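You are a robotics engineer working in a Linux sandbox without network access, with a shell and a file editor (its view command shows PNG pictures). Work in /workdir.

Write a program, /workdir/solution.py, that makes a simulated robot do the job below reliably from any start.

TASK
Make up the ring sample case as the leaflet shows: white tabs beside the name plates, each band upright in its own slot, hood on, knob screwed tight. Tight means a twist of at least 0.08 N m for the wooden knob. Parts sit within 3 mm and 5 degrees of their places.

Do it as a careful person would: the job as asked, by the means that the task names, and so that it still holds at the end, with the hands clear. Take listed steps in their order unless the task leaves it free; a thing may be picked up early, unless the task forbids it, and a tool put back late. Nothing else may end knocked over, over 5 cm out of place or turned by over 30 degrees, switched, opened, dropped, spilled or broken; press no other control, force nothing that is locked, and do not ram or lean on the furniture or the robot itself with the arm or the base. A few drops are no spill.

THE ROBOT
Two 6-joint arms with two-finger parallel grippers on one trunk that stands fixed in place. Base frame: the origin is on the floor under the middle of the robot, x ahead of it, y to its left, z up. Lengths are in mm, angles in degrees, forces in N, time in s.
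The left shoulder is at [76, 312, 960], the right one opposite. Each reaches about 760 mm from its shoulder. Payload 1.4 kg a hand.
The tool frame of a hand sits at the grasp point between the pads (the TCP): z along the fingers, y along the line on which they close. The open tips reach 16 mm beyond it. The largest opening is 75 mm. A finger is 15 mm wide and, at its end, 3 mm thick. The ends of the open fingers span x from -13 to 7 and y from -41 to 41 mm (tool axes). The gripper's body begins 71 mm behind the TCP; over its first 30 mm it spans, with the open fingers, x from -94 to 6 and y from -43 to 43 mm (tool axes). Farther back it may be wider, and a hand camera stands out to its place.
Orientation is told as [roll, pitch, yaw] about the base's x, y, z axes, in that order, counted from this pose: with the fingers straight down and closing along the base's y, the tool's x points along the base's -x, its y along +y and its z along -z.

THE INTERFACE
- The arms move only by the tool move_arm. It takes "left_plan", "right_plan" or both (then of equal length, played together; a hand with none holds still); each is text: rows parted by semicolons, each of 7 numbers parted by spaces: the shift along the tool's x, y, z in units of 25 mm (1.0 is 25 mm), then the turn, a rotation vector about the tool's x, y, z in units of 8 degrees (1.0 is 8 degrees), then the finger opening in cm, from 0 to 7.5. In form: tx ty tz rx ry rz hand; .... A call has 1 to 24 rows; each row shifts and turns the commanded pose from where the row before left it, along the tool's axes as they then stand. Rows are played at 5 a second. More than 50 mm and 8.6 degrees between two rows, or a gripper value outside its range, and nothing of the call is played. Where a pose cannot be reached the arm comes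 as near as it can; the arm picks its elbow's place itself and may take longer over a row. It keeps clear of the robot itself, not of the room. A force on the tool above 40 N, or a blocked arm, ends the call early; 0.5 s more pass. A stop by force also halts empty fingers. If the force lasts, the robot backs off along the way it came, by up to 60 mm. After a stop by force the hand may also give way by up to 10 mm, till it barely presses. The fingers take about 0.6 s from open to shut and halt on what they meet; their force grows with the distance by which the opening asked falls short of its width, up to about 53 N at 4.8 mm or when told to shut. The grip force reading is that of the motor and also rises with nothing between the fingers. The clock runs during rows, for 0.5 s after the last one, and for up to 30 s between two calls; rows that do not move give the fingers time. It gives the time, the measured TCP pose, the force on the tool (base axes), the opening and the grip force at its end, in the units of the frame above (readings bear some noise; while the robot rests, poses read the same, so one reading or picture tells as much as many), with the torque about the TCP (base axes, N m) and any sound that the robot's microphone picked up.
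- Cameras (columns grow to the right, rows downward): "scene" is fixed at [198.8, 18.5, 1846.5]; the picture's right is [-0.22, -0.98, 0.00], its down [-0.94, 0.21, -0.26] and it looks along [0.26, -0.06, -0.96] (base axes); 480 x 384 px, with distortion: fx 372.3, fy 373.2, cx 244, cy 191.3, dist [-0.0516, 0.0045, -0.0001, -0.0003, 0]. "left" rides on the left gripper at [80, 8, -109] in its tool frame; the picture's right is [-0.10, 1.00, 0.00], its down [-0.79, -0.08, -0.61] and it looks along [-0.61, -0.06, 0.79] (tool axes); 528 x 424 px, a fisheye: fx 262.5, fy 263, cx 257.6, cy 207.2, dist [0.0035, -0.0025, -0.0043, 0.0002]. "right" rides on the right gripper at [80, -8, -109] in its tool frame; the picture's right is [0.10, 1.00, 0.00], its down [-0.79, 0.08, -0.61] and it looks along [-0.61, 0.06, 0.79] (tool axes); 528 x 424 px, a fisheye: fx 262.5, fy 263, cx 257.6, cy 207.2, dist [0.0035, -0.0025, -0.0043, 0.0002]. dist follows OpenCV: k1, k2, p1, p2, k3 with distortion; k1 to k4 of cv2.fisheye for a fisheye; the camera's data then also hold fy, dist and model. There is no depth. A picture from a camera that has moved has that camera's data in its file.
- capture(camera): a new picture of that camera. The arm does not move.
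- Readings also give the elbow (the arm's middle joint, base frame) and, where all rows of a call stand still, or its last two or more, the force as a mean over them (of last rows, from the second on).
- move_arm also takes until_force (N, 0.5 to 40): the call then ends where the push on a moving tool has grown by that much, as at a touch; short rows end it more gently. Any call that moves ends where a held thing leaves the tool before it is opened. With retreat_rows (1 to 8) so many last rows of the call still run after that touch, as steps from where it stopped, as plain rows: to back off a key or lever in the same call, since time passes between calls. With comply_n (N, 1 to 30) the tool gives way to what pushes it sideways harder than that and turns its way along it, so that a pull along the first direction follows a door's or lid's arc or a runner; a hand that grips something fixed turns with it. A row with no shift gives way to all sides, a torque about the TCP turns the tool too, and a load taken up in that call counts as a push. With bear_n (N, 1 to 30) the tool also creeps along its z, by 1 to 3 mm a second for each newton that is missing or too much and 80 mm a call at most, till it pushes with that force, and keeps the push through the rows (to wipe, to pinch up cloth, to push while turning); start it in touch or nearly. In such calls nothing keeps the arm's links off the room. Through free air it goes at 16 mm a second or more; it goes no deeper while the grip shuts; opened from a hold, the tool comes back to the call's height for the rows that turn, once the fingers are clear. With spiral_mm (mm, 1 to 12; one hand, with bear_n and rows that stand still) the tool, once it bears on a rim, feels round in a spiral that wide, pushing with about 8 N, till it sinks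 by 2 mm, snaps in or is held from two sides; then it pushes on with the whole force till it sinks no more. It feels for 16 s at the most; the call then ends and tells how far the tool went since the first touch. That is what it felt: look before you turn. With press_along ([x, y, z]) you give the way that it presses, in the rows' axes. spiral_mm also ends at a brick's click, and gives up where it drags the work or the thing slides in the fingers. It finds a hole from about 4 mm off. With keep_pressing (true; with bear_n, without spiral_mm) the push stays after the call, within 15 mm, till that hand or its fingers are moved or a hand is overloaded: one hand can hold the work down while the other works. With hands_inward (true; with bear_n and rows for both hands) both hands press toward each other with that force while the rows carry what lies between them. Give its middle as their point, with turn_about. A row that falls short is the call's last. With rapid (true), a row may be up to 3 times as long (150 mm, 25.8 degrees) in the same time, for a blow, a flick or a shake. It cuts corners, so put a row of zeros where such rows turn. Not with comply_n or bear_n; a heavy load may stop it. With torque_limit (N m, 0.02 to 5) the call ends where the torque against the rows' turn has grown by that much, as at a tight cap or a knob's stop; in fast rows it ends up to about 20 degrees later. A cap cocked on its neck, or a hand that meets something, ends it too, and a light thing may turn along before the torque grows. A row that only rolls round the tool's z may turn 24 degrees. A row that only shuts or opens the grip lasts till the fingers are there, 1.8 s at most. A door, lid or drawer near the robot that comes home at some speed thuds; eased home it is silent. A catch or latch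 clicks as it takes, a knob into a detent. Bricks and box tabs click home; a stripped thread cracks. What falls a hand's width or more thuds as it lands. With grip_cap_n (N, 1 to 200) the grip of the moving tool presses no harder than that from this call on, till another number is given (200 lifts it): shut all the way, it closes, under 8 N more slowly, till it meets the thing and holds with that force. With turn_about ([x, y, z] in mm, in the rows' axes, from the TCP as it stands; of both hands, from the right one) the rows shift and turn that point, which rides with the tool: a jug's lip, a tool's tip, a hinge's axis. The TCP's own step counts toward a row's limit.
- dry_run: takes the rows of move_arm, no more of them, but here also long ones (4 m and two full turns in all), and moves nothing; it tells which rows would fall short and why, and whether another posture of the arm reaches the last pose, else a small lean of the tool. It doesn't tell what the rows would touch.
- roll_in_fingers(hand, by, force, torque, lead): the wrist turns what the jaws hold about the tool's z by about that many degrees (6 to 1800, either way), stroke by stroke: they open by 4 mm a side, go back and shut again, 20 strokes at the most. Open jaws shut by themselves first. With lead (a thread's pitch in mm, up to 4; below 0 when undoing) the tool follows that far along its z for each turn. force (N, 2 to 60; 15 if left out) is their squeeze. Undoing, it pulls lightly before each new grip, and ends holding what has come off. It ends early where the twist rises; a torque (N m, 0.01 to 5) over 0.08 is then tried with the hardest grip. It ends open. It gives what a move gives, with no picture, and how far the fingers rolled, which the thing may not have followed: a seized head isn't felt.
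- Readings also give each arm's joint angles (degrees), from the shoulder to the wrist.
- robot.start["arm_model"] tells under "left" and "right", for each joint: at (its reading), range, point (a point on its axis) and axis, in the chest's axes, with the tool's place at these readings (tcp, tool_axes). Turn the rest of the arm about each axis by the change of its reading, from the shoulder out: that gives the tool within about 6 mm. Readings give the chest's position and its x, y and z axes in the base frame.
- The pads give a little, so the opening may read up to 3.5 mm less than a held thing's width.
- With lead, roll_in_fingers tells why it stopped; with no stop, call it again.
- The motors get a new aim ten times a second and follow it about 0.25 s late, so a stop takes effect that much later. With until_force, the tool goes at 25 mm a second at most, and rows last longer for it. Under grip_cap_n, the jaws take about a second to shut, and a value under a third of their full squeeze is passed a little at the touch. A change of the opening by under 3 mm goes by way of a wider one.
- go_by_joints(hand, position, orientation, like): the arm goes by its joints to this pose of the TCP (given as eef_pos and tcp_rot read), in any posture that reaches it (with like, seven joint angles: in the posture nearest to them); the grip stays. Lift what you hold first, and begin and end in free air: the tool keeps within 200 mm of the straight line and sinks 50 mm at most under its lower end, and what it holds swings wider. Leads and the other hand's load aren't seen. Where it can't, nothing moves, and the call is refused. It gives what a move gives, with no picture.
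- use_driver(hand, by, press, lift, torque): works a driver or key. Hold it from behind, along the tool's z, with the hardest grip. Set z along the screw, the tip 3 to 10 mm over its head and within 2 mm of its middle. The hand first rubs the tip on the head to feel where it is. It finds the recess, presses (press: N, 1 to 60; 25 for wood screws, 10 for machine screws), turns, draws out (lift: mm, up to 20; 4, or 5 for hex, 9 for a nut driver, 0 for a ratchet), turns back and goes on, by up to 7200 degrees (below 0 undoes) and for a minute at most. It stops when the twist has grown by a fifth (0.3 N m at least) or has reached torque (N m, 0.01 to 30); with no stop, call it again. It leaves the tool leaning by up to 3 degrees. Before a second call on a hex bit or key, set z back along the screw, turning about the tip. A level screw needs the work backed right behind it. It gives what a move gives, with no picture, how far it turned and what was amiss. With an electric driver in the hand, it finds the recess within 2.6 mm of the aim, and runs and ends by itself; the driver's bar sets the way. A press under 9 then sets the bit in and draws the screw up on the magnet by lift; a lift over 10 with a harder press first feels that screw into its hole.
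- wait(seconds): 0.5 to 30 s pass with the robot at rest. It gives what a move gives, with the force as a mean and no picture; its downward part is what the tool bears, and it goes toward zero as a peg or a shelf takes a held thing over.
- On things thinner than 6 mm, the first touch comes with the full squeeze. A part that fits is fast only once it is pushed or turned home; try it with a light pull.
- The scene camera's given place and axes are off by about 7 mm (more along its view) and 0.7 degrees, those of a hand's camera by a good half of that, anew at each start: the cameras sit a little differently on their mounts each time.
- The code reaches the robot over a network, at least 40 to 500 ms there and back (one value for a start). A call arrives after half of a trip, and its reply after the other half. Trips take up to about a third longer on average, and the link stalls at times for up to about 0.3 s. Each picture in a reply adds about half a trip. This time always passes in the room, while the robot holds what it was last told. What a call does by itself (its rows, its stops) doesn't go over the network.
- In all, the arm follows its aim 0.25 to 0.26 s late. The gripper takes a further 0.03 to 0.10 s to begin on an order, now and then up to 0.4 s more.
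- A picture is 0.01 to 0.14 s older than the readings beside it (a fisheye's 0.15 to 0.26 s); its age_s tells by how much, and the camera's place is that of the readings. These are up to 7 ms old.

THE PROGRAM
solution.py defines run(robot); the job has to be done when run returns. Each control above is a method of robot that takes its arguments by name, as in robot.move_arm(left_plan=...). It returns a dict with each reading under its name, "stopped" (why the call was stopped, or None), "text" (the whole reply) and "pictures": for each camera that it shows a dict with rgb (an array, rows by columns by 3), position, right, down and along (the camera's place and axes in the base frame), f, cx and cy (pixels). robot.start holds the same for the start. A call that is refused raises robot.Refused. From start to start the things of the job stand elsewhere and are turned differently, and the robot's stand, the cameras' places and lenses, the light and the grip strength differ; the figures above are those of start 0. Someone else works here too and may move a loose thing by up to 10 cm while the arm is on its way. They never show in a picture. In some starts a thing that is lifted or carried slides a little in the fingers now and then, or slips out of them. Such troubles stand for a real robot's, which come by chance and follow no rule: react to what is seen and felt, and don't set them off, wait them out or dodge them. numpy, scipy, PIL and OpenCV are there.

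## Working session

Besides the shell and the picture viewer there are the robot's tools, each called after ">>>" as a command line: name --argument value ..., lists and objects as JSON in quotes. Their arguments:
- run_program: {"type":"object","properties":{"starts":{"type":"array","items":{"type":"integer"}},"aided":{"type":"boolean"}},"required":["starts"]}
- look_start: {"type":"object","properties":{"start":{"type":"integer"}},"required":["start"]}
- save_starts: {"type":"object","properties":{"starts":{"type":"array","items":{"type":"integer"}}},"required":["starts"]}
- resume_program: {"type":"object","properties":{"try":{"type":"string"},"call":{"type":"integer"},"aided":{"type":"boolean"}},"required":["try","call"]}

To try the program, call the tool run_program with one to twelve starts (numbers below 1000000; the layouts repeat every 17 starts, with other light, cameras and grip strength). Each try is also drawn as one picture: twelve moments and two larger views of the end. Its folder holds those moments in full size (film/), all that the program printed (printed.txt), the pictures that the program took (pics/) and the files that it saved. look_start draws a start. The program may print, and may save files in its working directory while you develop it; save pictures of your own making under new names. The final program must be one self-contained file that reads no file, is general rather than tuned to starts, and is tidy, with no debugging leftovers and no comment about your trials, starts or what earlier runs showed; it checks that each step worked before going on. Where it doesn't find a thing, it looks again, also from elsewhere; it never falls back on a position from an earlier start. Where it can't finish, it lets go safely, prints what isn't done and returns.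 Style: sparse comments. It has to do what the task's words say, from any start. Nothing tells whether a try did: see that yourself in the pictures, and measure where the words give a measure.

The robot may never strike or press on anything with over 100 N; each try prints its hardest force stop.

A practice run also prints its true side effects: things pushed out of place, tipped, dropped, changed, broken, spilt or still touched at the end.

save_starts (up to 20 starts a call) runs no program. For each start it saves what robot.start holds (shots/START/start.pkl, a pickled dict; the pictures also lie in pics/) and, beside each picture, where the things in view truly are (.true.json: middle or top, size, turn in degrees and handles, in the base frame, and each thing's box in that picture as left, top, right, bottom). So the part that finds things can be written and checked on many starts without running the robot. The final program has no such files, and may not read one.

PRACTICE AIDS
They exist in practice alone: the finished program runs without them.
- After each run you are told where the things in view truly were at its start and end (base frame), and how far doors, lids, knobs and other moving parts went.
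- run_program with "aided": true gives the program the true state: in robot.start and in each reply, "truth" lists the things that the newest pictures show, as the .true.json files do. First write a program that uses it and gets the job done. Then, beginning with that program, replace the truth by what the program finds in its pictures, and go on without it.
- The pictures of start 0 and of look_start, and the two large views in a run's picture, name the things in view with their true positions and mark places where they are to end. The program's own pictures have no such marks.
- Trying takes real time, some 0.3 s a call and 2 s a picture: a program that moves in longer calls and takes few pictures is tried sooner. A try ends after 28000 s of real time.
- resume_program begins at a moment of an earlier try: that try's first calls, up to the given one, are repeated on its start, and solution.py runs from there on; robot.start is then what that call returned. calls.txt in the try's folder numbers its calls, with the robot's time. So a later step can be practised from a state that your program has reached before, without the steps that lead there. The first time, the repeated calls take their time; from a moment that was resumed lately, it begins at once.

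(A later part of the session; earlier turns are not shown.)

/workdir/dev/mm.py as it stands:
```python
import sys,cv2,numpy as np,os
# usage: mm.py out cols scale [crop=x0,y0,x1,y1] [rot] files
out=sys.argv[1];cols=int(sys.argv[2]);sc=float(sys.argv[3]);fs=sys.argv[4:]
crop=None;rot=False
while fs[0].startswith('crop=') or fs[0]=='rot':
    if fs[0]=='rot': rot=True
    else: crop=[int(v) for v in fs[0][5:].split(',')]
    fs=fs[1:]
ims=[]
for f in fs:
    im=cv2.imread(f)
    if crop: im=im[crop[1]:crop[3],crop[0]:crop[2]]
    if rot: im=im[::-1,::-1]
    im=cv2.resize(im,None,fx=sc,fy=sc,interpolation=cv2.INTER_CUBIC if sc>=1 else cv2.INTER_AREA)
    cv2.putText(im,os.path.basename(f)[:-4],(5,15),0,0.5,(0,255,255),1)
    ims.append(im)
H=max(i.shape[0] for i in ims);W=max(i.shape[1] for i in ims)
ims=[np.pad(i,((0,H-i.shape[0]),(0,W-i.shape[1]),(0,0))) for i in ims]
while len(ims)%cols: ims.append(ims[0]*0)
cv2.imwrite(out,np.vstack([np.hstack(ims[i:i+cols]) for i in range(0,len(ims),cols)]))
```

View /workdir/runs/041_start172/film.png

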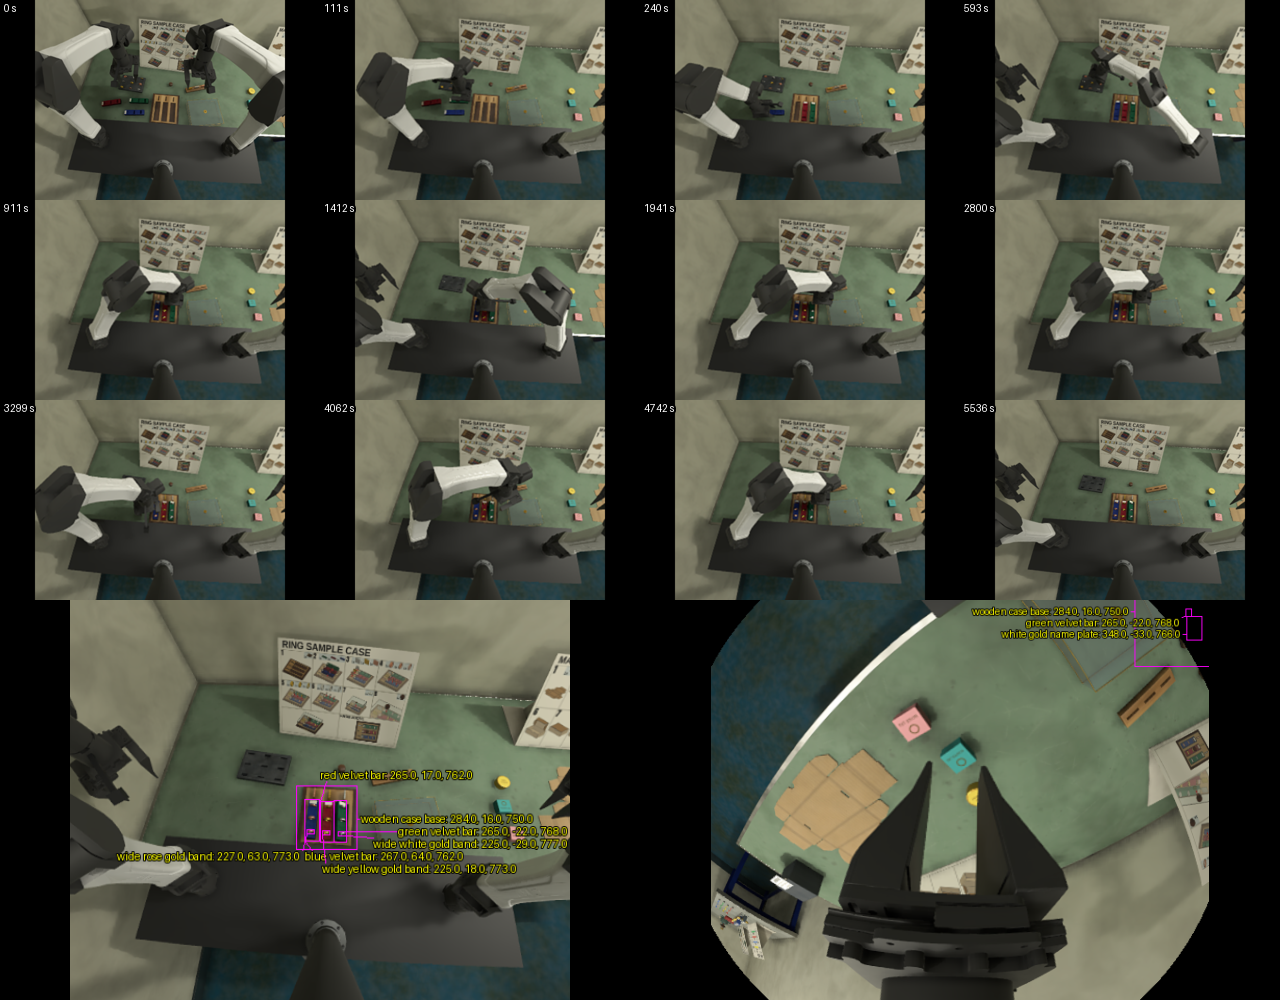

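```bash
cd /workdir/dev; R=../runs/041_start172; python mm.py a.png 3 1.0 $R/o0579.jpg $R/o0582.jpg $R/o0586.jpg $R/o0589.jpg $R/o0711.jpg $R/o0718.jpg; cat ../src/locate.py; cat spy.py
```

```text
# ------------------------------------------------------------ fallen parts

GROUND_STEP = 8.0
GROUND = np.stack(np.meshgrid(np.arange(120, 960, GROUND_STEP), np.arange(-640, 640, GROUND_STEP), TABLE, indexing="ij"), -1)[:, :, 0]


def on_ground(values, points, step=GROUND_STEP):
    """What a map of the table holds under the points."""
    return ndimage.map_coordinates(np.float32(values), np.moveaxis((points - GROUND[0, 0])[..., :2] / step, -1, 0), order=1, mode="nearest")


def hues(rgb):
    """Colours as tint and brightness, weighted so that shade counts little."""
    return np.float32(tint(rgb) + 0.025 * np.log(rgb.sum(-1, keepdims=True) + 20))


@cache
def surface(shape):
    """Points spread over a shape's visible surface, with their area vectors and colour indices."""
    rng, rows = np.random.default_rng(0), []
    for solid in shape.solids:
        if solid.colour == "glass":
            rows += [(point, 10 * UP, PAINT["brass"]) for point in solid.edges(None)[0] if point[2] == solid.hi[2]]
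            continue
        hull = ConvexHull(solid.vertices)
        a, b, c = np.moveaxis(hull.points[hull.simplices], 1, 0)
        patch = shape.radius / 4.5 if shape.radius < 25 else 0.5 * min(shape.radius, 60)
        k = np.searchsorted(np.cumsum(np.linalg.norm(np.cross(b - a, c - a), axis=1)) / 2, np.arange(0, hull.area - 1, patch))
        points = np.einsum("ni,nij->nj", rng.dirichlet([1, 1, 1], len(k)), hull.points[hull.simplices[k]])
        normals = hull.equations[k, :3]
        paints = np.where(normals[:, 2] > 0.99, solid.cast(1e4 * UP, (points - 1e4 * UP) / 1e4 + 1e-12)[1], PAINT[solid.colour])
        keep = (paints != PAINT["hollow"]) & (np.hypot(points[:, 0], points[:, 2]) >= shape.bore)
        rows += zip(points[keep], patch * normals[keep], paints[keep])
        if shape.bore:
            wall = np.abs(normals[:, 1]) < 0.9
            rows += zip(points[wall] * [0.85, 1, 0.85], -0.8 * patch * normals[wall] * [1, 0, 1], paints[wall])
    return [np.array(column) for column in zip(*rows)]


def resemblance(seen, colour, paint, valid, wanted):
    """How far each pixel departs from its expected colour toward a wanted one, from 0 to 1."""
    expected = hues(cv2.GaussianBlur(np.float32(colour).reshape(seen.shape), (0, 0), 1.3))
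    odd = seen - expected
    for k in np.unique(paint[valid]):
        odd[paint == k] -= np.clip(np.median(odd[(paint == k) & valid], 0), -0.03, 0.03)
    odd -= cv2.resize(ndimage.median_filter((odd * valid[..., None])[::8, ::8], (13, 13, 1)), paint.shape[::-1])
    leeway = np.linalg.norm(cv2.morphologyEx(expected, cv2.MORPH_GRADIENT, np.ones((3, 3))), axis=2)
    toward = hues(wanted) - expected
    contrast = np.linalg.norm(toward, axis=2) + 1e-3
    lead = np.sum(odd * toward, 2) / contrast
    aside = np.sqrt(np.maximum(np.sum(odd ** 2, 2) - lead ** 2, 0))
    return valid * np.clip((lead - 0.4 * aside - 0.3 * leeway - 0.12 * contrast) / (0.5 * contrast + 0.005), 0, 1)


class Clue:
    """Where a picture looks like a missing part rather than like what is known to be there."""

    def __init__(self, picture, camera, scene, shape, bare):
        self.picture, self.camera, self.shape = picture, camera, shape
        size = picture.usable.shape
        rays = picture.rays(np.indices(size)[::-1].reshape(2, -1).T)
        depth, paint, colour = cast(scene, rays, through_glass=False)
        self.rays = rays @ camera[:3, :3].T
        depth = np.minimum(depth, (camera[2, 3] - TABLE) / np.maximum(-self.rays[:, 2], 0.1))
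        self.points = camera[:3, 3] + depth[:, None] * self.rays
        paint, usable = paint.reshape(size), picture.usable > 0
        over_table = on_ground(bare, self.points).reshape(size) > 0.5
        foreign = ndimage.binary_opening(usable & (paint == 0) & (likeness(cv2.blur(picture.rgb, (3, 3)), PALETTE[0]) < 0.4), iterations=3)
        foreign = ndimage.binary_propagation(foreign & ~over_table & (shape.radius < 40), mask=foreign)
        valid = usable & over_table & (self.rays[:, 2] < -0.5).reshape(size)
        valid &= ~ndimage.binary_dilation(foreign | np.isin(paint % VEILED, SHINY), iterations=2)
        seen, self.paints = hues(cv2.GaussianBlur(picture.rgb, (0, 0), 0.8)), np.unique(surface(shape)[2])
        grounds = [colour, PALETTE[paint % VEILED + VEILED]][:1 + (shape.colour == "glass")]
        maps = [np.min([resemblance(seen, ground, paint, valid, PALETTE[k]) for ground in grounds], 0)
                * np.clip(6 * picture.rgb.sum(2) / PALETTE[k].sum() - 1, 0, 1) for k in self.paints]
        self.maps = np.float32(np.dstack(maps + [valid, depth.reshape(size)]))

    def dismiss(self, points):
        for point in points:
            self.maps[(np.linalg.norm((self.points - point)[:, :2], axis=1) < 25).reshape(self.maps.shape[:2]), 0] = 0

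    def around(self, poses):
        """For each pose, the area in mm2 that looks like the part in its whole neighbourhood."""
        line = np.linspace(-1.6, 1.6, 13) * min(self.shape.radius, 25)
        cells = np.stack(np.meshgrid(line, line, 0), -1).reshape(-1, 3) + carried(poses, self.shape.middle[None])
        like = self.picture.sample(self.picture.project(apply(inv(self.camera), cells)), cv2.blur(self.maps[..., 0], (7, 7)))
        return like.sum(1) * (line[1] - line[0]) ** 2

    def support(self, poses, blur=0.3):
        """For each pose, the area in mm2 that speaks for it, and the area that would if it showed clearly."""
        points, areas, paints = surface(self.shape)
        P = carried(inv(self.camera) @ poses, points)
        distance = np.linalg.norm(P, axis=-1)
        maps = cv2.GaussianBlur(cv2.dilate(self.maps, None, iterations=int(0.9 * blur)), (0, 0), blur)
        maps = self.picture.sample(self.picture.project(P), maps)
        sight = -P / distance[..., None] @ (self.camera[:3, :3].T @ poses[:, :3, :3])
        facing = np.maximum(np.sum(areas * sight, -1), 0) * (distance < maps[..., -1] + 2)
        if self.shape.bore:
            chord = -2 * np.sum((points * sight)[..., ::2], -1) / np.sum(sight[..., ::2] ** 2, -1)
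            facing *= (chord < 2) | (np.abs(points[:, 1] + chord * sight[..., 1]) > self.shape.hi[1])
        if self.shape is KNOB:  # its stem counts only where it stands out from its head
            start, way = (points - 16 * UP) / [14, 14, 9.5], sight / [14, 14, 9.5]
            stem = (points[:, 2] < 7.99) | (points[:, 2] < 8.01) & (areas[:, 2] > 0)
            facing *= ~stem | (np.linalg.norm(np.cross(start, way), axis=-1) > np.linalg.norm(way, axis=-1))
        like = maps[:, np.arange(len(paints)), np.searchsorted(self.paints, paints)]
        telling = np.clip(2 * poses[:, 2, :3] @ areas.T / np.linalg.norm(areas, axis=1), 0.6, 1)
        found = np.sum(facing * like, 1)
        return found, np.sum(facing * maps[..., -2] * telling, 1) + 0.7 * np.maximum(self.around(poses) - 1.2 * found, 0)


def best_pose(clues, relief, last, span, seat):
    """Search around a part's last pose; gives the best one, how clearly the part shows there and whether that is its seat."""
    rng, shape, count = np.random.default_rng(0), clues[0].shape, 3000
    centre = apply(last, shape.middle)
    points, areas, _ = surface(shape)
    feet = np.vstack([points[::4], shape.vertices[::1 + len(shape.vertices) // 130], shape.vertices[:8]])

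    def jitter(poses, shift, turn):
        n = len(poses)
        scale = rng.uniform(0.2, 1, (n, 1))
        turns = rng.normal(0, turn, (n, 3)) * scale * np.where((rng.random(n) < 0.25) | askew(poses), 1, UP[:, None]).T
        moved = poses.copy()
        moved[:, :3, :3] = Rotation.from_rotvec(turns, degrees=True).as_matrix() @ poses[:, :3, :3]
        moved[:, :3, 3] += rng.normal(0, shift, (n, 3)) * scale + (poses - moved)[:, :3, :3] @ shape.middle
        return moved

    def gaps(poses):
        """The least height above what lies below: of the whole part, and of its worst supported half."""
        P = carried(poses, feet)
        height = P[..., 2] - relief(P)
        ways = np.dstack([poses[:, :2, :3], -poses[:, :2, :3]])
        along = (P - carried(poses, shape.middle[None]))[..., :2] @ (ways / (np.linalg.norm(ways, axis=1, keepdims=True) + 0.01))
        return height.min(1), np.max(np.min(height[..., None] + 3 * np.maximum(-along, 0), 1), 1)

    def askew(poses):
        return np.max(np.abs(poses[:, 2, :3]), axis=1) < 0.99999

    def merit(poses, blur, sure=False):
        (found, sought), (least, afloat) = np.mean([clue.support(poses, blur) for clue in clues], 0), gaps(poses)
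        doubt = (np.maximum(afloat, 0) + np.maximum(-least, 0)) / (6 + shape.radius / 6) / (1 + blur) + 2 * askew(poses) / shape.radius
        return found * np.exp(-doubt * (not sure) - np.sum((poses[:, :2, 3] - centre[:2]) ** 2, 1) / 220 ** 2) * (found / (sought + 1)) ** 1.2

    if shape.radius > 40:
        stances = [pose(R=rz(heading(last) + turn)) for turn in rng.normal(0, 3000 / shape.radius, 200)]
    else:
        stances = [pose(R=rz(turn) @ R) for turn in range(0, 360, 10) for R in (rx(0), rx(0), rx(90), rx(50), rx(180))]
    poses = np.array(stances)[rng.integers(len(stances), size=count)]
    weights = np.hstack([clue.maps[..., 0].ravel() ** 2 * (np.linalg.norm((clue.points - centre)[:, :2], axis=1) < span) for clue in clues])
    which, pixel = np.divmod(rng.choice(len(weights), count, p=(weights + 1e-12) / np.sum(weights + 1e-12)), len(clues[0].rays))
    spots, rays = np.array([(clues[i].points[k], clues[i].rays[k]) for i, k in zip(which, pixel)]).transpose(1, 0, 2)
    anchors = points[np.argmax(rng.random((count, len(points))) * (poses[:, 2, :3] @ areas.T > 0.1), axis=1)]
    poses[:, :3, 3] = spots - np.einsum("nij,nj->ni", poses[:, :3, :3], anchors)
    poses[:, :3, 3] -= rays / rays[:, 2:] * (gaps(poses)[0] + rng.choice([0, 0, 9], count))[:, None]
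    for stage in range(14):
        fine = 0.87 ** stage
        poses = poses[np.argsort(-merit(poses, 3 * fine ** 1.3))]
        families = np.where(askew(poses), 2, np.round(poses[:, 2, 2]) * (shape is KNOB))
        poses = np.vstack([poses[families == family][:int(80 * fine ** 1.5)] for family in set(families)])
        poses = np.vstack([poses, jitter(poses[rng.integers(len(poses), size=500)], 4 * fine, 100 * fine / shape.radius ** 0.5)])
    seated = np.array([shifted(seat, shift) for shift in rng.uniform(-1.2, 1.2, (80, 3))])
    k = np.argmax(np.append(merit(poses, 0.3), merit(seated, 0.3, True) * (1 + 4 / shape.radius)))
    best = np.vstack([poses, seated])[k]
    found, sought = np.mean([clue.support(best[None]) for clue in clues], 0)[:, 0]
    return best, found / (sought + 0.02 * np.linalg.norm(areas, axis=1).sum()), k >= len(poses)


def right_way_up(clues, T):
    """A plate is nearly square; its name is written along the top edge of both faces."""
    variants = [T @ about(np.array([0, 0, 14]), ry(turn)) for turn in range(0, 360, 90)]

    def ink(T):
        total = 0.025 * T[2, 2]
        for clue in clues:
            eye = apply(inv(T), clue.camera[:3, 3]) - [0, 0, 14]
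            face = np.stack(np.meshgrid(np.arange(-11, 11.1, 0.5), 2 * np.sign(eye[1]), np.arange(3, 25.1, 0.5)), -1)[0]
            light = np.log(clue.picture.sample(clue.picture.project(apply(inv(clue.camera) @ T, face))).sum(2) + 20)
            dark = cv2.morphologyEx(cv2.blur(light, (2, 2)), cv2.MORPH_BLACKHAT, np.ones((15, 15)))
            total += dark[10:-10, -10:-2].mean() * (abs(eye[1]) > 0.6 * np.linalg.norm(eye)) / len(clues)
        return total

    return max(variants, key=ink)

# ---- dev instrumentation
import pickle, contextlib, time, sys, types, traceback
np.set_printoptions(precision=1, suppress=True, linewidth=200)
def _overlay(W,a,p,bodies,sc=2):
    im=np.clip(cv2.resize(p.rgb,None,fx=sc,fy=sc,interpolation=cv2.INTER_CUBIC),0,255);cam=a.camera;S=W.scene(cam)
    for b in bodies:
        if not b.known: continue
        for so in b.shape.solids:
            T=inv(cam)@b.pose;m=Matches(p,so,T,S,3);r,w,P,J=m.residuals(T,1.2)
            for x,ww in zip(p.project(P),w/m.trust): cv2.circle(im,(int((x[0]+.5)*sc),int((x[1]+.5)*sc)),1,(0,255,255) if ww>.3 else (255,0,0),-1)
    return im
class _Spy:
    def __init__(s,r): s.r=r;s.start=r.start;s.n=RESUME[1] if RESUME else 0;s.Refused=r.Refused
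    def __getattr__(s,k):
        def f(**kw):
            try: o=getattr(s.r,k)(**kw);s.n+=1
            except s.Refused as e: print('   # REFUSED',s.n,k,str(e)[:150]);raise
            ex=[l[:150] for l in o['text'].split('\n') if not l.startswith(('left_','right_','chest','time','head pan','left joints','right joints'))]
            if k!='capture' and ex: print('   #',s.n,k,ex)
            return o
        return f
_S={}
def _short(b): return ''.join(w[0] for w in b.name.split()[:-1] if w!='gold')+b.name.split()[-1]
def _wrap(cls,name,post=None,pre=None):
    f=getattr(cls,name)
    def g(s,*a,**k):
        c=pre(s,*a,**k) if pre else None
        r=f(s,*a,**k)
        if post: post(s,r,c,*a,**k)
        return r
    setattr(cls,name,g)
def _fit(s,r,c,*a): _S['v']=r
def _rel(b,tag):
    if hasattr(b,'seat') and b.known and b.holder.known:
        m=min((np.append(D[:3,3],rotvec(D[:3,:3])) for D in inv(b.holder.pose@b.seat)@b.pose@b.kind.twins),key=np.linalg.norm)
        if np.linalg.norm(m[:3])<30: print('     '+tag,m)
def _prelook(s,arm,*focus):
    _S.pop('v',0);W=s.world
    A={k:v for k,v in arm.__dict__.items() if k in ('side','mount','gain','q','lag','gap','aim','opening')}
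    pickle.dump(dict(arm=A,x=W.x,P=W.P.astype(np.float32),bare=s.bare,bodies=[(getattr(b.parent,'name',getattr(b.parent,'side',None)),b.rest) for b in W.bodies],held=arm.held and arm.held.name,focus=[b.name for b in focus]),open('l%04d.pkl'%(_S['r'].n+1),'wb'))
    return arm.pose
def _look(s,r,c,arm,*focus):
    v=_S.get('v',{});n=_S['r'].n
    print(' look',n,arm.side[0],'corr',difference(arm.pose,c)[:3],' '.join('%s:%.2f'%(_short(b),x) for b,x in v.items()),*(['held',s.world.x[arm.held.block],'gap',arm.gap] if arm.held else []))
    if focus: _rel(focus[-1],'rel')
    cv2.imwrite('o%04d.jpg'%n,_overlay(s.world,arm,r[0],set(v)|set(focus))[:,:,::-1].astype(np.uint8),[1,80])
def _ck(job,part,tag="====="):
    for o in [job]+job.arms: o.robot=None
    pickle.dump(job,open('ck%d.pkl'%_S['r'].n,'wb'))
    for o in [job]+job.arms: o.robot=_S['r']
    print(tag,part.name,'call',_S['r'].n,'t %.0f'%max(a.reply['time'] for a in job.arms),'cpu %.0f'%time.process_time())
_wrap(Bench,'fit',_fit)
_wrap(Bench,'look',_look,_prelook)
_wrap(Arm,'glide',lambda s,r,c,*a,**k:s.held and 'push' in k and _rel(s.held,'enc1'),lambda s,*a,**k:s.held and k.get('push')==1.5 and _rel(s.held,'enc0'))
_wrap(Job,'tighten',None,lambda s:_ck(s,s.bench.case))
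_wrap(Bench,'seek',lambda s,r,c,arm,p,b,*a,**k:r and print('   seek',b.name,c,'->',b.middle[:2]),lambda s,arm,p,b,*a,**k:b.known and b.middle[:2])
_wrap(Arm,'settle',lambda s,r,c,T,*a,**k:(_S['r'].n-c[0]>3 or not r) and print('   settle',r,_S['r'].n-c[0],c[1],'->',difference(s.within_reach(T),s.pose)),lambda s,T,*a,**k:(_S['r'].n,difference(s.within_reach(T),s.pose)))
_wrap(Arm,'fingers',lambda s,r,c,o,**k:o==0 and print('   grip',s.gap,s.reply[s.side+'_finger_force'],'q',s.q))
_wrap(Job,'install',None,_ck)
_wrap(Job,'stroke',lambda s,r,c,arm,*a:print('   stroke %.0f'%r,arm.reply[arm.side+'_moment']))
_wrap(Job,'twist_felt',lambda s,r,c,arm:print('   felt %.3f'%r))
_wrap(Store,'assign',lambda s,r,c:s.looks.any() and print('   assign',[(_short(p),*map(int,p.rest[:2,3])) for p in s.parts if p.parent is s.body]))
def _pickup(s,r,c):
    if not r[1]: return
    arm,g,direct=r;T=s.part.pose@g.tool
    print('  plan',arm.side,'w',g.width,'direct' if direct else 'DETOUR','at',s.part.middle,'rpy',to_rpy(T[:3,:3]),'lean %.1f'%arm.solve(T)[1],'room %.1f'%s.room.clearance(T,g.width+8),'cpu %.0f'%(time.process_time()-c))
_wrap(Route,'pickup',_pickup,lambda s:time.process_time())
_wrap(Route,'stop',lambda s,r,c,arm:print('  stop',r[:3,3],'up',r[2,:3],'rpy',to_rpy((r@inv(s.part.local))[:3,:3])))
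_bp=best_pose
def best_pose(clues,*a):
    r=_bp(clues,*a);print('   pose',len(clues),apply(r[0],clues[0].shape.middle),'up',r[0][2,:3],'clarity %.2f'%r[1],'SEAT'*int(r[2]));return r
_wrap(Job,'recover',None,lambda s,p:_ck(s,p,'  -- recover'))
_wrap(Job,'inspect',None,lambda s:print('===== inspect'))
_M=[]
def _mv(kind): return lambda s,r,c,x,*a,**k:_M.append(dict(kind=kind,n=_S['r'].n,side=s.side,q0=c[0],l0=c[1],a0=c[2],st=c[3],x=np.array(x),q=s.q,l=s.links,a=s.aim,held=s.held and s.held.name,k=k,raw=[s.reply[s.side+x] for x in ('_joint angles','_eef_pos','_tcp_rot')],F=s.reply[s.side+'_contact_force'],M=s.reply[s.side+'_moment']))
for _k in ('nudge','drive'): _wrap(Arm,_k,_mv(_k),lambda s,*a,**k:(s.q,s.links,s.aim,s.stiction.copy()))
_wrap(Arm,'resync',lambda s,r,c:np.abs(s.q-c).max()>1 and print('   resync moved',s.q-c),lambda s:s.q)
_wrap(Route,'slide',lambda s,r,c,arm:print('  slide',r[0] is not None and to_rpy(r[0][:3,:3]),r[1]))
_wrap(World,'fit',lambda s,r,c,a,p,b:_S.setdefault('fits',[]).append(r.get(b[0],0)))
_wrap(Bench,'perched',lambda s,r,c,*a:print('   perch',r,['%.2f'%x for x in _S['fits'][-5:]]))
def _tb(name):
    f=getattr(Job,name)
    def g(s):
        try: f(s)
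        except Exception: print(traceback.format_exc());raise
    setattr(Job,name,g)
_tb('survey');_tb('work')
_run=run
def run(robot):
    m=sys.modules[World.__module__]=types.ModuleType('m');m.__dict__.update(globals())
    _S['r']=r=_Spy(robot)
    with contextlib.redirect_stdout(open('out.txt','w',buffering=1)):
        try:
            if RESUME:
                job=pickle.load(open('/workdir/runs/%s/ck%d.pkl'%RESUME,'rb'))
                for o in [job]+job.arms: o.robot=r
                job.work();job.withdraw()
            else: _run(r)
        except Exception: print(traceback.format_exc())
        pickle.dump(_M,open('moves.pkl','wb'))
        print('END',r.n,'cpu %.0f'%time.process_time())
```

View /workdir/dev/a.png

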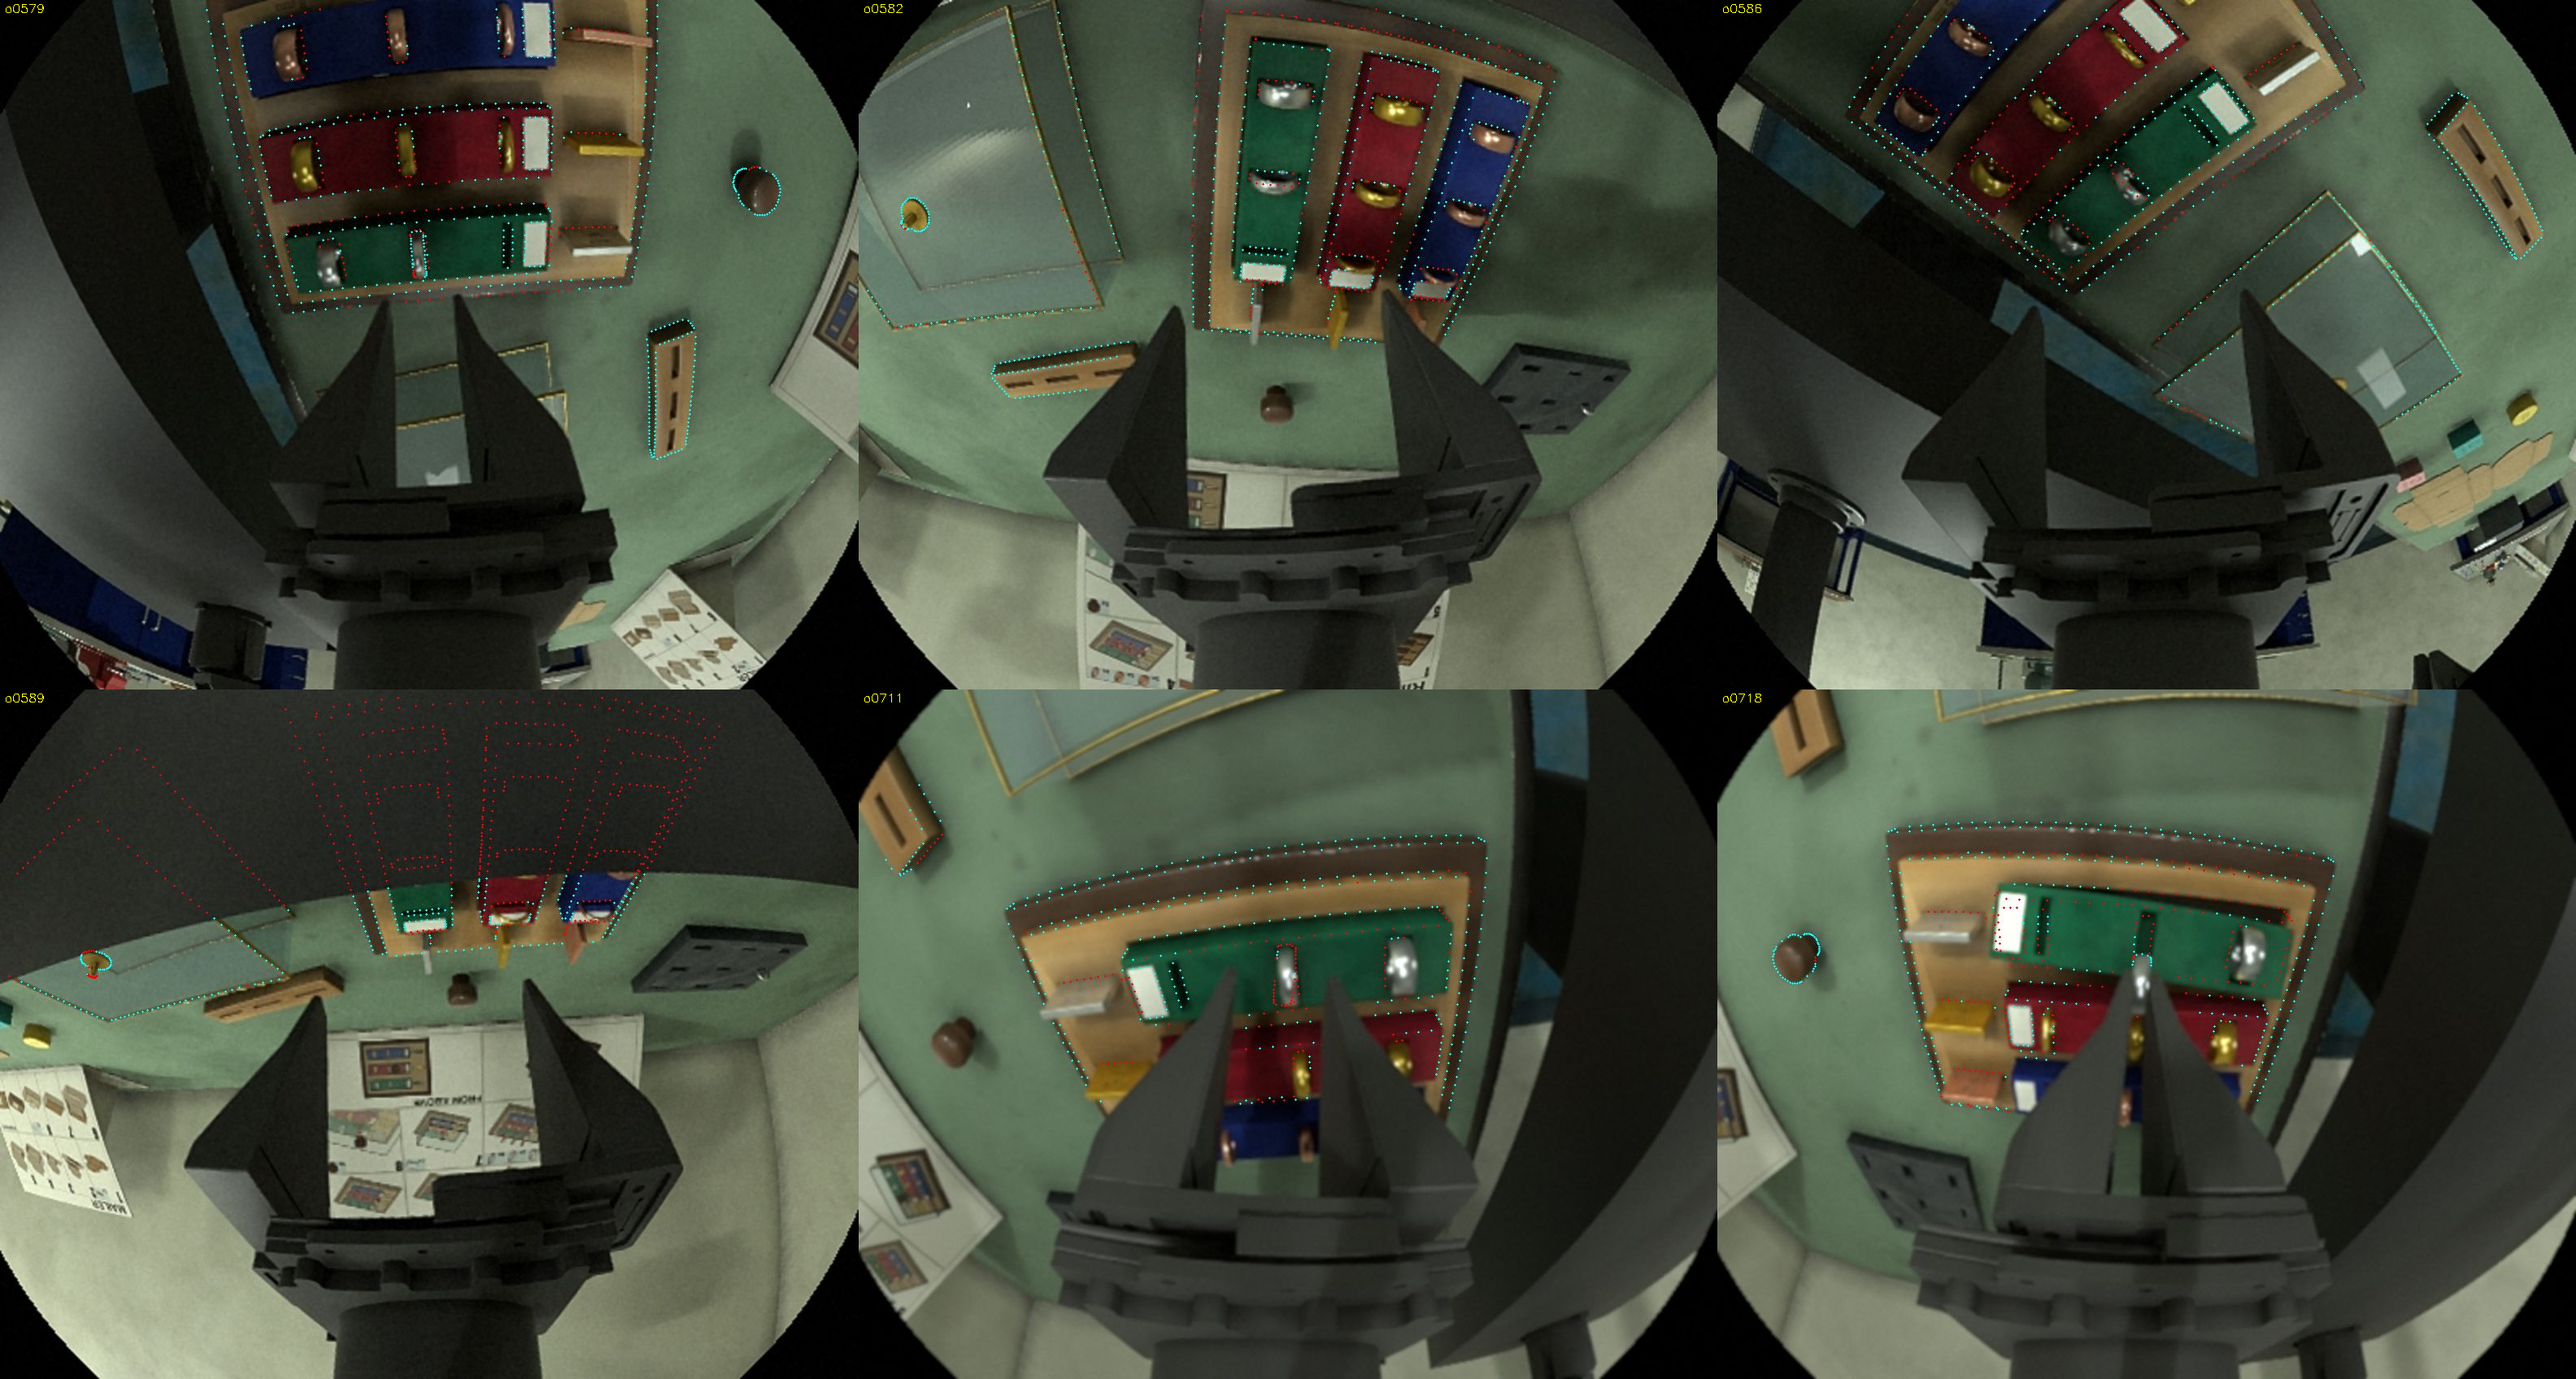

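```bash
cd /workdir; cat src/kin.py src/plan.py
```

```text
from collections import namedtuple
from contextlib import suppress
from functools import cache, cached_property

import cv2
import numpy as np
from scipy import ndimage, optimize
from scipy.spatial import ConvexHull
from scipy.spatial.transform import Rotation


# ---------------------------------------------------------------- geometry

def rot(axis, degrees):
    axis = np.asarray(axis, float)
    return cv2.Rodrigues(axis / np.linalg.norm(axis) * np.radians(degrees))[0]


def rx(a):
    c, s = np.cos(np.radians(a)), np.sin(np.radians(a))
    return np.array([[1, 0, 0], [0, c, -s], [0, s, c]])


def ry(a):
    c, s = np.cos(np.radians(a)), np.sin(np.radians(a))
    return np.array([[c, 0, s], [0, 1, 0], [-s, 0, c]])


def rz(a):
    c, s = np.cos(np.radians(a)), np.sin(np.radians(a))
    return np.array([[c, -s, 0], [s, c, 0], [0, 0, 1]])


def pose(p=(0, 0, 0), R=None):
    T = np.eye(4)
    T[:3, 3] = p
    if R is not None:
        T[:3, :3] = R
    return T


def inv(T):
    return pose(-T[:3, :3].T @ T[:3, 3], T[:3, :3].T)


def apply(T, points):
    return np.asarray(points, float) @ T[:3, :3].T + T[:3, 3]


def carried(poses, points):
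    return points @ np.swapaxes(poses[..., :3, :3], -1, -2) + poses[..., None, :3, 3]


def rotvec(R):
    return Rotation.from_matrix(R).as_rotvec(degrees=True)


def from_rotvec(v):
    return cv2.Rodrigues(np.radians(np.asarray(v, float)))[0]


def first(items):
    return items[0]


def heading(T):
    return np.degrees(np.arctan2(T[1, 0], T[0, 0]))


def shifted(T, d):
    return pose(T[:3, 3] + d, T[:3, :3])


def raised(T, height):
    return shifted(T, [0, 0, height])


def about(point, R):
    return pose(point - R @ point, R)


DOWN = np.diag([-1.0, 1.0, -1.0])
UP = np.array([0.0, 0.0, 1.0])


def from_rpy(rpy):
    return rz(rpy[2]) @ ry(rpy[1]) @ rx(rpy[0]) @ DOWN


def to_rpy(R):
    return Rotation.from_matrix(R @ DOWN).as_euler("xyz", degrees=True)


# -------------------------------------------------------------- kinematics
# Joint vectors here have the same sense on both arms: slew, shoulder, elbow,
# wrist pitch, wrist lean, wrist roll.

SHOULDER = {"left": np.array([60.0, 300.0, 960.0]), "right": np.array([60.0, -300.0, 960.0])}
JOINT_SIGN = {"left": np.array([-1, 1, 1, 1, 1, 1]), "right": np.array([1, 1, 1, 1, -1, -1])}
JOINT_ZERO = np.array([0, 0, 0, 0, 90, 0])
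Q_MIN = np.array([-140.0, -80, 15, -85, -85, -116])
Q_MAX = np.array([140.0, 115, 170, 85, 85, 116])
UPPER_ARM, FOREARM, WRIST, STRETCH = 264.0, float(np.hypot(245, 60)), 74.0, 510.0
FOREARM_BEND = float(np.degrees(np.arctan2(60, 245)))
WRIST_TO_TCP = np.array([-44.0, 0.0, -166.3])


def chain(side, q):
    """Tool pose, and a point on the axis and the axis of each joint."""
    R0 = rz(q[0])
    p1 = SHOULDER[side] + 20 * R0[:, 0]
    p2 = p1 + UPPER_ARM * (R0 @ ry(q[1]))[:, 2]
    p3 = p2 + FOREARM * (R0 @ ry(q[1] + q[2] - FOREARM_BEND))[:, 2]
    R3 = R0 @ ry(q[1] + q[2] + q[3] - 180)
    p4 = p3 - WRIST * R3[:, 2]
    R5 = R3 @ rx(q[4]) @ rz(q[5])
    points = np.array([SHOULDER[side], p1, p2, p3, p4, p4])
    axes = np.array([UP, R0[:, 1], R0[:, 1], R0[:, 1], R3[:, 0], R5[:, 2]])
    return pose(p4 + R5 @ WRIST_TO_TCP, R5 @ DOWN), points, axes


def forward(side, q):
    return chain(side, q)[0]


def inverse(side, T):
    """Elbow-up joint vectors of tool poses, and by how many mm the arm is too short for each."""
    R5 = T[..., :3, :3] @ DOWN
    x, y, z = np.moveaxis(T[..., :3, 3] - R5 @ WRIST_TO_TCP - SHOULDER[side], -1, 0)
    slew = np.arctan2(y, x)
    c, s = np.cos(slew)[..., None], np.sin(slew)[..., None]
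    ahead, across = c * R5[..., 0, :] + s * R5[..., 1, :], c * R5[..., 1, :] - s * R5[..., 0, :]
    pitch, roll = np.arctan2(ahead[..., 2], R5[..., 2, 2]), np.arctan2(across[..., 0], across[..., 1])
    r, h = np.hypot(x, y) - 20 + WRIST * np.sin(pitch), z + WRIST * np.cos(pitch)
    bend = np.arccos(np.clip((r * r + h * h - UPPER_ARM ** 2 - FOREARM ** 2) / (2 * UPPER_ARM * FOREARM), -1, 0.99))
    shoulder = np.arctan2(r, h) - np.arctan2(FOREARM * np.sin(bend), UPPER_ARM + FOREARM * np.cos(bend))
    elbow = bend + np.radians(FOREARM_BEND)
    q = np.degrees(np.stack([slew, shoulder, elbow, pitch + np.pi - shoulder - elbow,
                             np.arcsin(np.clip(-across[..., 2], -1, 1)), roll], -1))
    return q, np.hypot(r, h) - STRETCH


# ---------------------------------------------------------------- planning
# Points on the hand, in tool axes, with the room that each needs; a finger's y counts from its pad.

FINGER_POINTS = np.vstack([[[x, y, TIP, 0] for x in (-9, 4) for y in (0, 2.8)], np.linspace([-7, 1.4, 15.4, 1.4], [2, 1.4, 15.4, 1.4], 4),
                           np.linspace([-9, 1.6, 13, 1.6], [-17, 2, -1, 2], 5), np.linspace([-20, 2.5, -5, 2.5], [-49, 3, -34, 3], 7),
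                           np.linspace([3.8, 1.6, 12.5, 1.6], [6.5, 5, -12, 2], 6),
                           [[7, 9, -21, 2], [8, 14, -33, 2], [8, 23, -52, 4], [-59, 7, -43, 5], [-70, 10, -50, 5], [-92, 15, -68, 15]]])
PALM_POINTS = np.array([[84, 0, -114, 14], [84, 22, -114, 12], [84, -22, -114, 12], [-44, 0, -166, 55]]
                       + [[x, y, z, 5] for x, z in ((-94, -101), (-94, -71), (-44, -71), (6, -71), (6, -101)) for y in (-43, 0, 43)])
HAND_POINTS = np.vstack([FINGER_POINTS, FINGER_POINTS * [1, -1, 1, 1], PALM_POINTS])
HAND_SIDES = np.repeat([0.5, -0.5, 0], [len(FINGER_POINTS), len(FINGER_POINTS), len(PALM_POINTS)])
HAND_BALLS = np.vstack([np.insert(corners((-74, -48, -71), (-4, 48, -20)), 3, 15, 1), np.insert(corners((-74, -48, -54), (-4, 48, -37)), 3, 15, 1),
                        [[89, 0, -112, 16], [-44, 0, -166, 42]]])
SKYLINE = TABLE + 38
STOP_COST = 140
ROBOT_BOXES = np.array([[(-100, -400, 800), (162, 400, 847)], [(0, 255, 800), (108, 345, 1000)], [(0, -345, 800), (108, -255, 1000)]])


def box_distance(points, lo, hi):
    outside = np.maximum(lo - points, points - hi)
    return np.linalg.norm(np.maximum(outside, 0), axis=-1) + np.minimum(outside.max(-1), 0)


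def body_clearance(tools):
    """How far the hand stays from the robot's own shelf and arm bases."""
    balls = carried(tools, HAND_BALLS[:, :3])
    return (np.min([box_distance(balls, *box) for box in ROBOT_BOXES], 0) - HAND_BALLS[:, 3]).min(-1)


def clear_of_robot(arm, tool):
    return body_clearance(tool) > 25 or arm.clears_body(tool)


class Room:
    """The things that a hand has to keep clear of."""

    def __init__(self, bench, without=None):
        self.boxes = [(inv(body.pose), solid, np.percentile(apply(body.pose, solid.vertices), [0, 100], axis=0) + [[-50], [50]])
                      for body in bench.world.bodies if body.known and without not in body.carriers for solid in body.shape.solids]
        self.bare = bench.table
        self.back = np.where(self.bare, GROUND[..., 0], 500).max(0)
        self.ends = GROUND[0, (self.bare.sum(0) > 12) | (np.abs(GROUND[0, :, 1]) < 530), 1][[0, -1]]

    def wall_gap(self, tools):
        """How far the hand stays from the table's ends, where a wall may rise."""
        _, y, z = np.moveaxis(carried(tools, PALM_POINTS[:, :3]), -1, 0)
        return np.min(np.minimum(y - self.ends[0], self.ends[1] - y) - np.clip(z - TABLE, 0, 160) / 4 - PALM_POINTS[:, 3], -1)

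    def indoors(self, tool):
        return shifted(tool, [0, min(self.wall_gap(tool) - 5, 0) * np.sign(tool[1, 3]), 0])

    def distance(self, points, floor=TABLE):
        """How far points are from everything; behind the bare table, the leaflet may rise."""
        x, y, z = np.moveaxis(points, -1, 0).copy()
        nearest = np.minimum(z - floor, (z - TABLE - 2 * (x - 12 - np.interp(y, GROUND[0, :, 1], self.back))) / 2.2)
        for T, box, (lo, hi) in self.boxes:
            near = (x > lo[0]) & (x < hi[0]) & (y > lo[1]) & (y < hi[1]) & (z < hi[2])
            if near.any():
                nearest[near] = np.minimum(nearest[near], box_distance(apply(T, points[near]), box.lo, box.hi))
        return nearest

    def clearance(self, tools, openings, floor=TABLE):
        points = HAND_POINTS[:, :3] + (np.asarray(openings)[..., None] * HAND_SIDES)[..., None] * [0, 1, 0]
        return (self.distance(carried(tools, points), floor) - HAND_POINTS[:, 3]).min(-1)

    def opening(self, tool, width, margins):
        """The widest of the openings that leaves the fingers room."""
        openings = np.minimum(width + np.array(margins), 75)
        return float(openings[np.argmax(np.minimum(self.clearance(raised(tool, 2), openings), 2))])

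    def spots(self, shape, stance, near):
        """Poses on the bare table with room around them, at several places not far from a point."""
        inland = ndimage.distance_transform_edt(self.bare) * GROUND_STEP - 10
        cells = GROUND[inland > 25]
        space = np.minimum(self.distance(cells + 10 * UP, floor=0), on_ground(inland, cells))
        cells = cells[space > 28][np.argsort((np.linalg.norm(cells - near, axis=1) - 3 * np.minimum(space, 50))[space > 28])]
        stance = shifted(stance, -np.append(apply(stance, shape.middle)[:2], apply(stance, shape.vertices)[:, 2].min()))
        found = []
        while len(cells) and len(found) < 120:
            poses = np.array([pose(cells[0], rz(turn + 7 * len(cells))) @ stance for turn in range(0, 360, 30)])
            points = carried(poses, shape.lattice)
            poses = poses[np.minimum(self.distance(points, floor=0), on_ground(inland, points)).min(1) > 14]
            found += list(poses)
            cells = cells[np.linalg.norm(cells - cells[0], axis=1) > 15 + 3 * len(poses)]
        return found

    def path(self, arm, target):
        """Postures that lead to the target, lifted as far as the things on the way demand."""
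        start, end = arm.links, arm.joints_for(target)
        a, b = arm.pose[:3, 3], arm.pose_at(end)[:3, 3]
        count = int(max(np.linalg.norm(b - a) / 34, np.abs(end - start).max() / 14)) + 2
        shares = np.linspace(0, 1, count)
        line = [self.indoors(pose(a + t * (b - a), arm.pose_at(start + t * (end - start))[:3, :3])) for t in shares]

        def gap(T):
            T = arm.within_reach(T)
            gaps = [self.clearance(T, arm.gap if arm.held else arm.opening, SKYLINE), body_clearance(T)]
            if arm.held:
                gaps.append(self.distance(apply(T @ arm.held.local, arm.held.shape.lattice), SKYLINE).min())
            return min(gaps)

        wanted = np.minimum(28, 1 + np.minimum(shares, 1 - shares) * count * 14)
        lifts = [next((h for h in range(0, 160, 10) if gap(raised(T, h)) >= need), 160) for T, need in zip(line, wanted)]
        lifts = ndimage.maximum_filter1d(lifts, 3)
        line = [raised(T, h) for T, h in zip(line, lifts)][0 if lifts[0] else 1:] + ([target] if lifts[-1] else [])
        return [arm.joints_for(T) for T in line]


def effort(arm, room, tools, widths, most_lean):
    """How awkward tool poses are for the arm; infinite where they are out of reach or blocked."""
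    q, lean = arm.solve(tools)
    tilt = np.degrees(np.arccos(np.clip(-tools[..., 2, 2], -1, 1)))
    cost = (0.15 * tilt + 2 * np.maximum(tilt - 38, 0) + 1.5 * np.maximum(np.abs(q[..., 5]) - 100, 0)
            + np.maximum(lean + 6, 0) + 60 * (np.maximum(lean, 0) / most_lean) ** 2)
    able = (lean < most_lean) & (tilt < 70) & (np.abs(q[..., 5]) < Q_MAX[5] - 1) & (q > Q_MIN).all(-1) & (q[..., 2] < 160)
    gap = np.minimum(body_clearance(tools[able]), body_clearance(pose(32 * UP) @ tools[able]))
    cost[able] += np.where(gap < -14, np.inf, 3 * np.maximum(14 - gap, 0))
    if room:
        tools, widths = tools[able], np.broadcast_to(widths, able.shape)[able]
        gap = np.min([room.wall_gap(tools), room.clearance(tools, widths + 8 * (widths > 0)), room.clearance(tools, widths) + 1], 0)
        cost[able] += np.where(gap < -1.6, np.inf, 12 * np.maximum(1.5 - gap, 0))
    return np.where(able, cost, np.inf)


class Route:
    """The ways to bring a part to its seat: directly, or by stops on the table where it is gripped anew."""

    def __init__(self, bench, arms, part):
        self.bench, self.arms, self.part, self.kind, self.room = bench, arms, part, part.kind, Room(bench, part)
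        self.direct = self.efforts(part.goal, self.kind.lean)[0] + 3 * self.kind.costs + part.distrust

    def efforts(self, T, most_lean, coarse=False):
        """For each arm and grip, the least effort over the twins of the part at T, and the twin that gives it."""
        twins = self.kind.twins[::1 + coarse * (len(self.kind.twins) // 30)]
        tools = T @ twins @ self.kind.tools[:, None]
        cost = np.array([effort(arm, self.room, tools, self.kind.widths[:, None], most_lean) for arm in self.arms])
        for failed in self.part.awkward:
            cost += 100 * np.exp(-np.sum(((tools - failed) * [2, 2, 2, 0.03]) ** 2, (-1, -2)))
        return cost.min(2), twins[cost.argmin(2)]

    @cached_property
    def stops(self):
        """Places to set the part down, the cost of going on from each, and the cost by way of them for each arm and grip."""
        part = self.part
        stances = [rx(0), rx(90), rx(-90)][:3 if part.small and part.pose[2, 2] < 0.9 else 1]
        spots = [T for R in stances for T in self.room.spots(part.shape, pose(R=R), (part.middle + [360, 0, TABLE]) / 2)]
        if not spots:
            raise Unable("there is no room to set the %s down" % part.name)
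        stays = np.array([self.efforts(T, 1, coarse=True)[0] for T in spots])
        detour = np.inf
        for _ in range(3):
            onward = (stays + np.minimum(self.direct, detour)).min((1, 2))
            detour = STOP_COST + self.kind.costs + (stays + onward[:, None, None]).min(0)
        return np.array(spots), onward, detour

    def pickup(self):
        """The arm and grip to begin with, and whether they can go straight to the seat."""
        part = self.part
        picks, twins = self.efforts(part.pose, min(self.kind.lean + 3, 9))
        direct = picks + self.direct
        costs = direct if direct.min() < STOP_COST else np.minimum(direct, picks + self.stops[2])
        for index in np.argsort(costs, axis=None)[:90:3]:
            i, k = np.unravel_index(index, costs.shape)
            grip = self.kind.grips[k]._replace(tool=twins[i, k] @ self.kind.tools[k])
            tool = self.arms[i].within_reach(part.pose @ grip.tool)
            if np.isfinite(costs[i, k]) and self.room.clearance(tool, grip.width + 8) > -1.7 and clear_of_robot(self.arms[i], tool):
                return self.arms[i], grip, costs[i, k] == direct[i, k]
        return None, None, False

    def slide(self, arm):
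        """The tool's pose with its shut tips behind the part or in its bore, and the level shift that frees the part."""
        part, room, options = self.part, self.room, [(1e6, None, None)]
        middle, points = part.middle, apply(part.pose, part.shape.lattice)
        low, high = points[:, 2].min(), points[:, 2].max()
        if part.shape.bore and abs(part.pose[2, 1]) > 0.9:
            heights, leans, behind, slack, around = [max(high - 3.5, low + 1)], range(0, 30, 4), np.zeros(2), 3, room
        else:
            heights, leans, behind, slack, around = [low + 1.5, (low + 2 * high) / 3], range(-20, 70, 4), np.arange(8, 90, 3), 8, Room(self.bench)
        tools = np.array([pose([*middle[:2], height], rz(arm.bearing(middle)) @ ry(-lean) @ rz(roll) @ DOWN) @ pose([2, 0, -TIP])
                          for height in heights for lean in leans for roll in (0, 50, -50, 90, -90)])
        shallow = 12 * (carried(tools, TIP * UP[None])[:, 0, 2] - low)
        for way in (rz(heading(part.pose) + turn)[:, 0] for turn in range(0, 360, 20 if part.small else 90)):
            starts = np.array([pose(-length * way) @ tools for length in behind])
            for length in range(10, 70, 10):
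                if room.distance(points + length * way, floor=0).min() < -1 or on_ground(room.bare, middle + (length + 30) * way[None]) < 0.9:
                    break
                if length in (10, 30, 60):
                    cost = effort(arm, around, starts, 0, 1) + effort(arm, room, pose((length + slack) * way) @ starts, 0, 1)
                    cost = cost[1:] + cost[:-1] + behind[1:, None] + shallow
                    after = (self.efforts(shifted(part.pose, length * way), 4, coarse=True)[0] + self.kind.costs).min()
                    options.append((0.1 * cost.min() + min(after, 300) + np.linalg.norm(middle + length * way - [360, 0, TABLE]) / 2,
                                    starts[1:][np.unravel_index(cost.argmin(), cost.shape)], (length + slack) * way))
        return min(options, key=first)[1:]

    def stop(self, arm):
        """Where to set down the part that the arm holds."""
        spots, onward, _ = self.stops
        poses = spots[:, None] @ self.kind.twins
        cost = effort(arm, self.room, pose(4 * UP) @ poses @ inv(self.part.local), arm.gap, 2) + onward[:, None]
        if not np.isfinite(cost.min()):
            raise Unable("the %s cannot be set down" % self.part.name)
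        return poses[np.unravel_index(cost.argmin(), cost.shape)]
```

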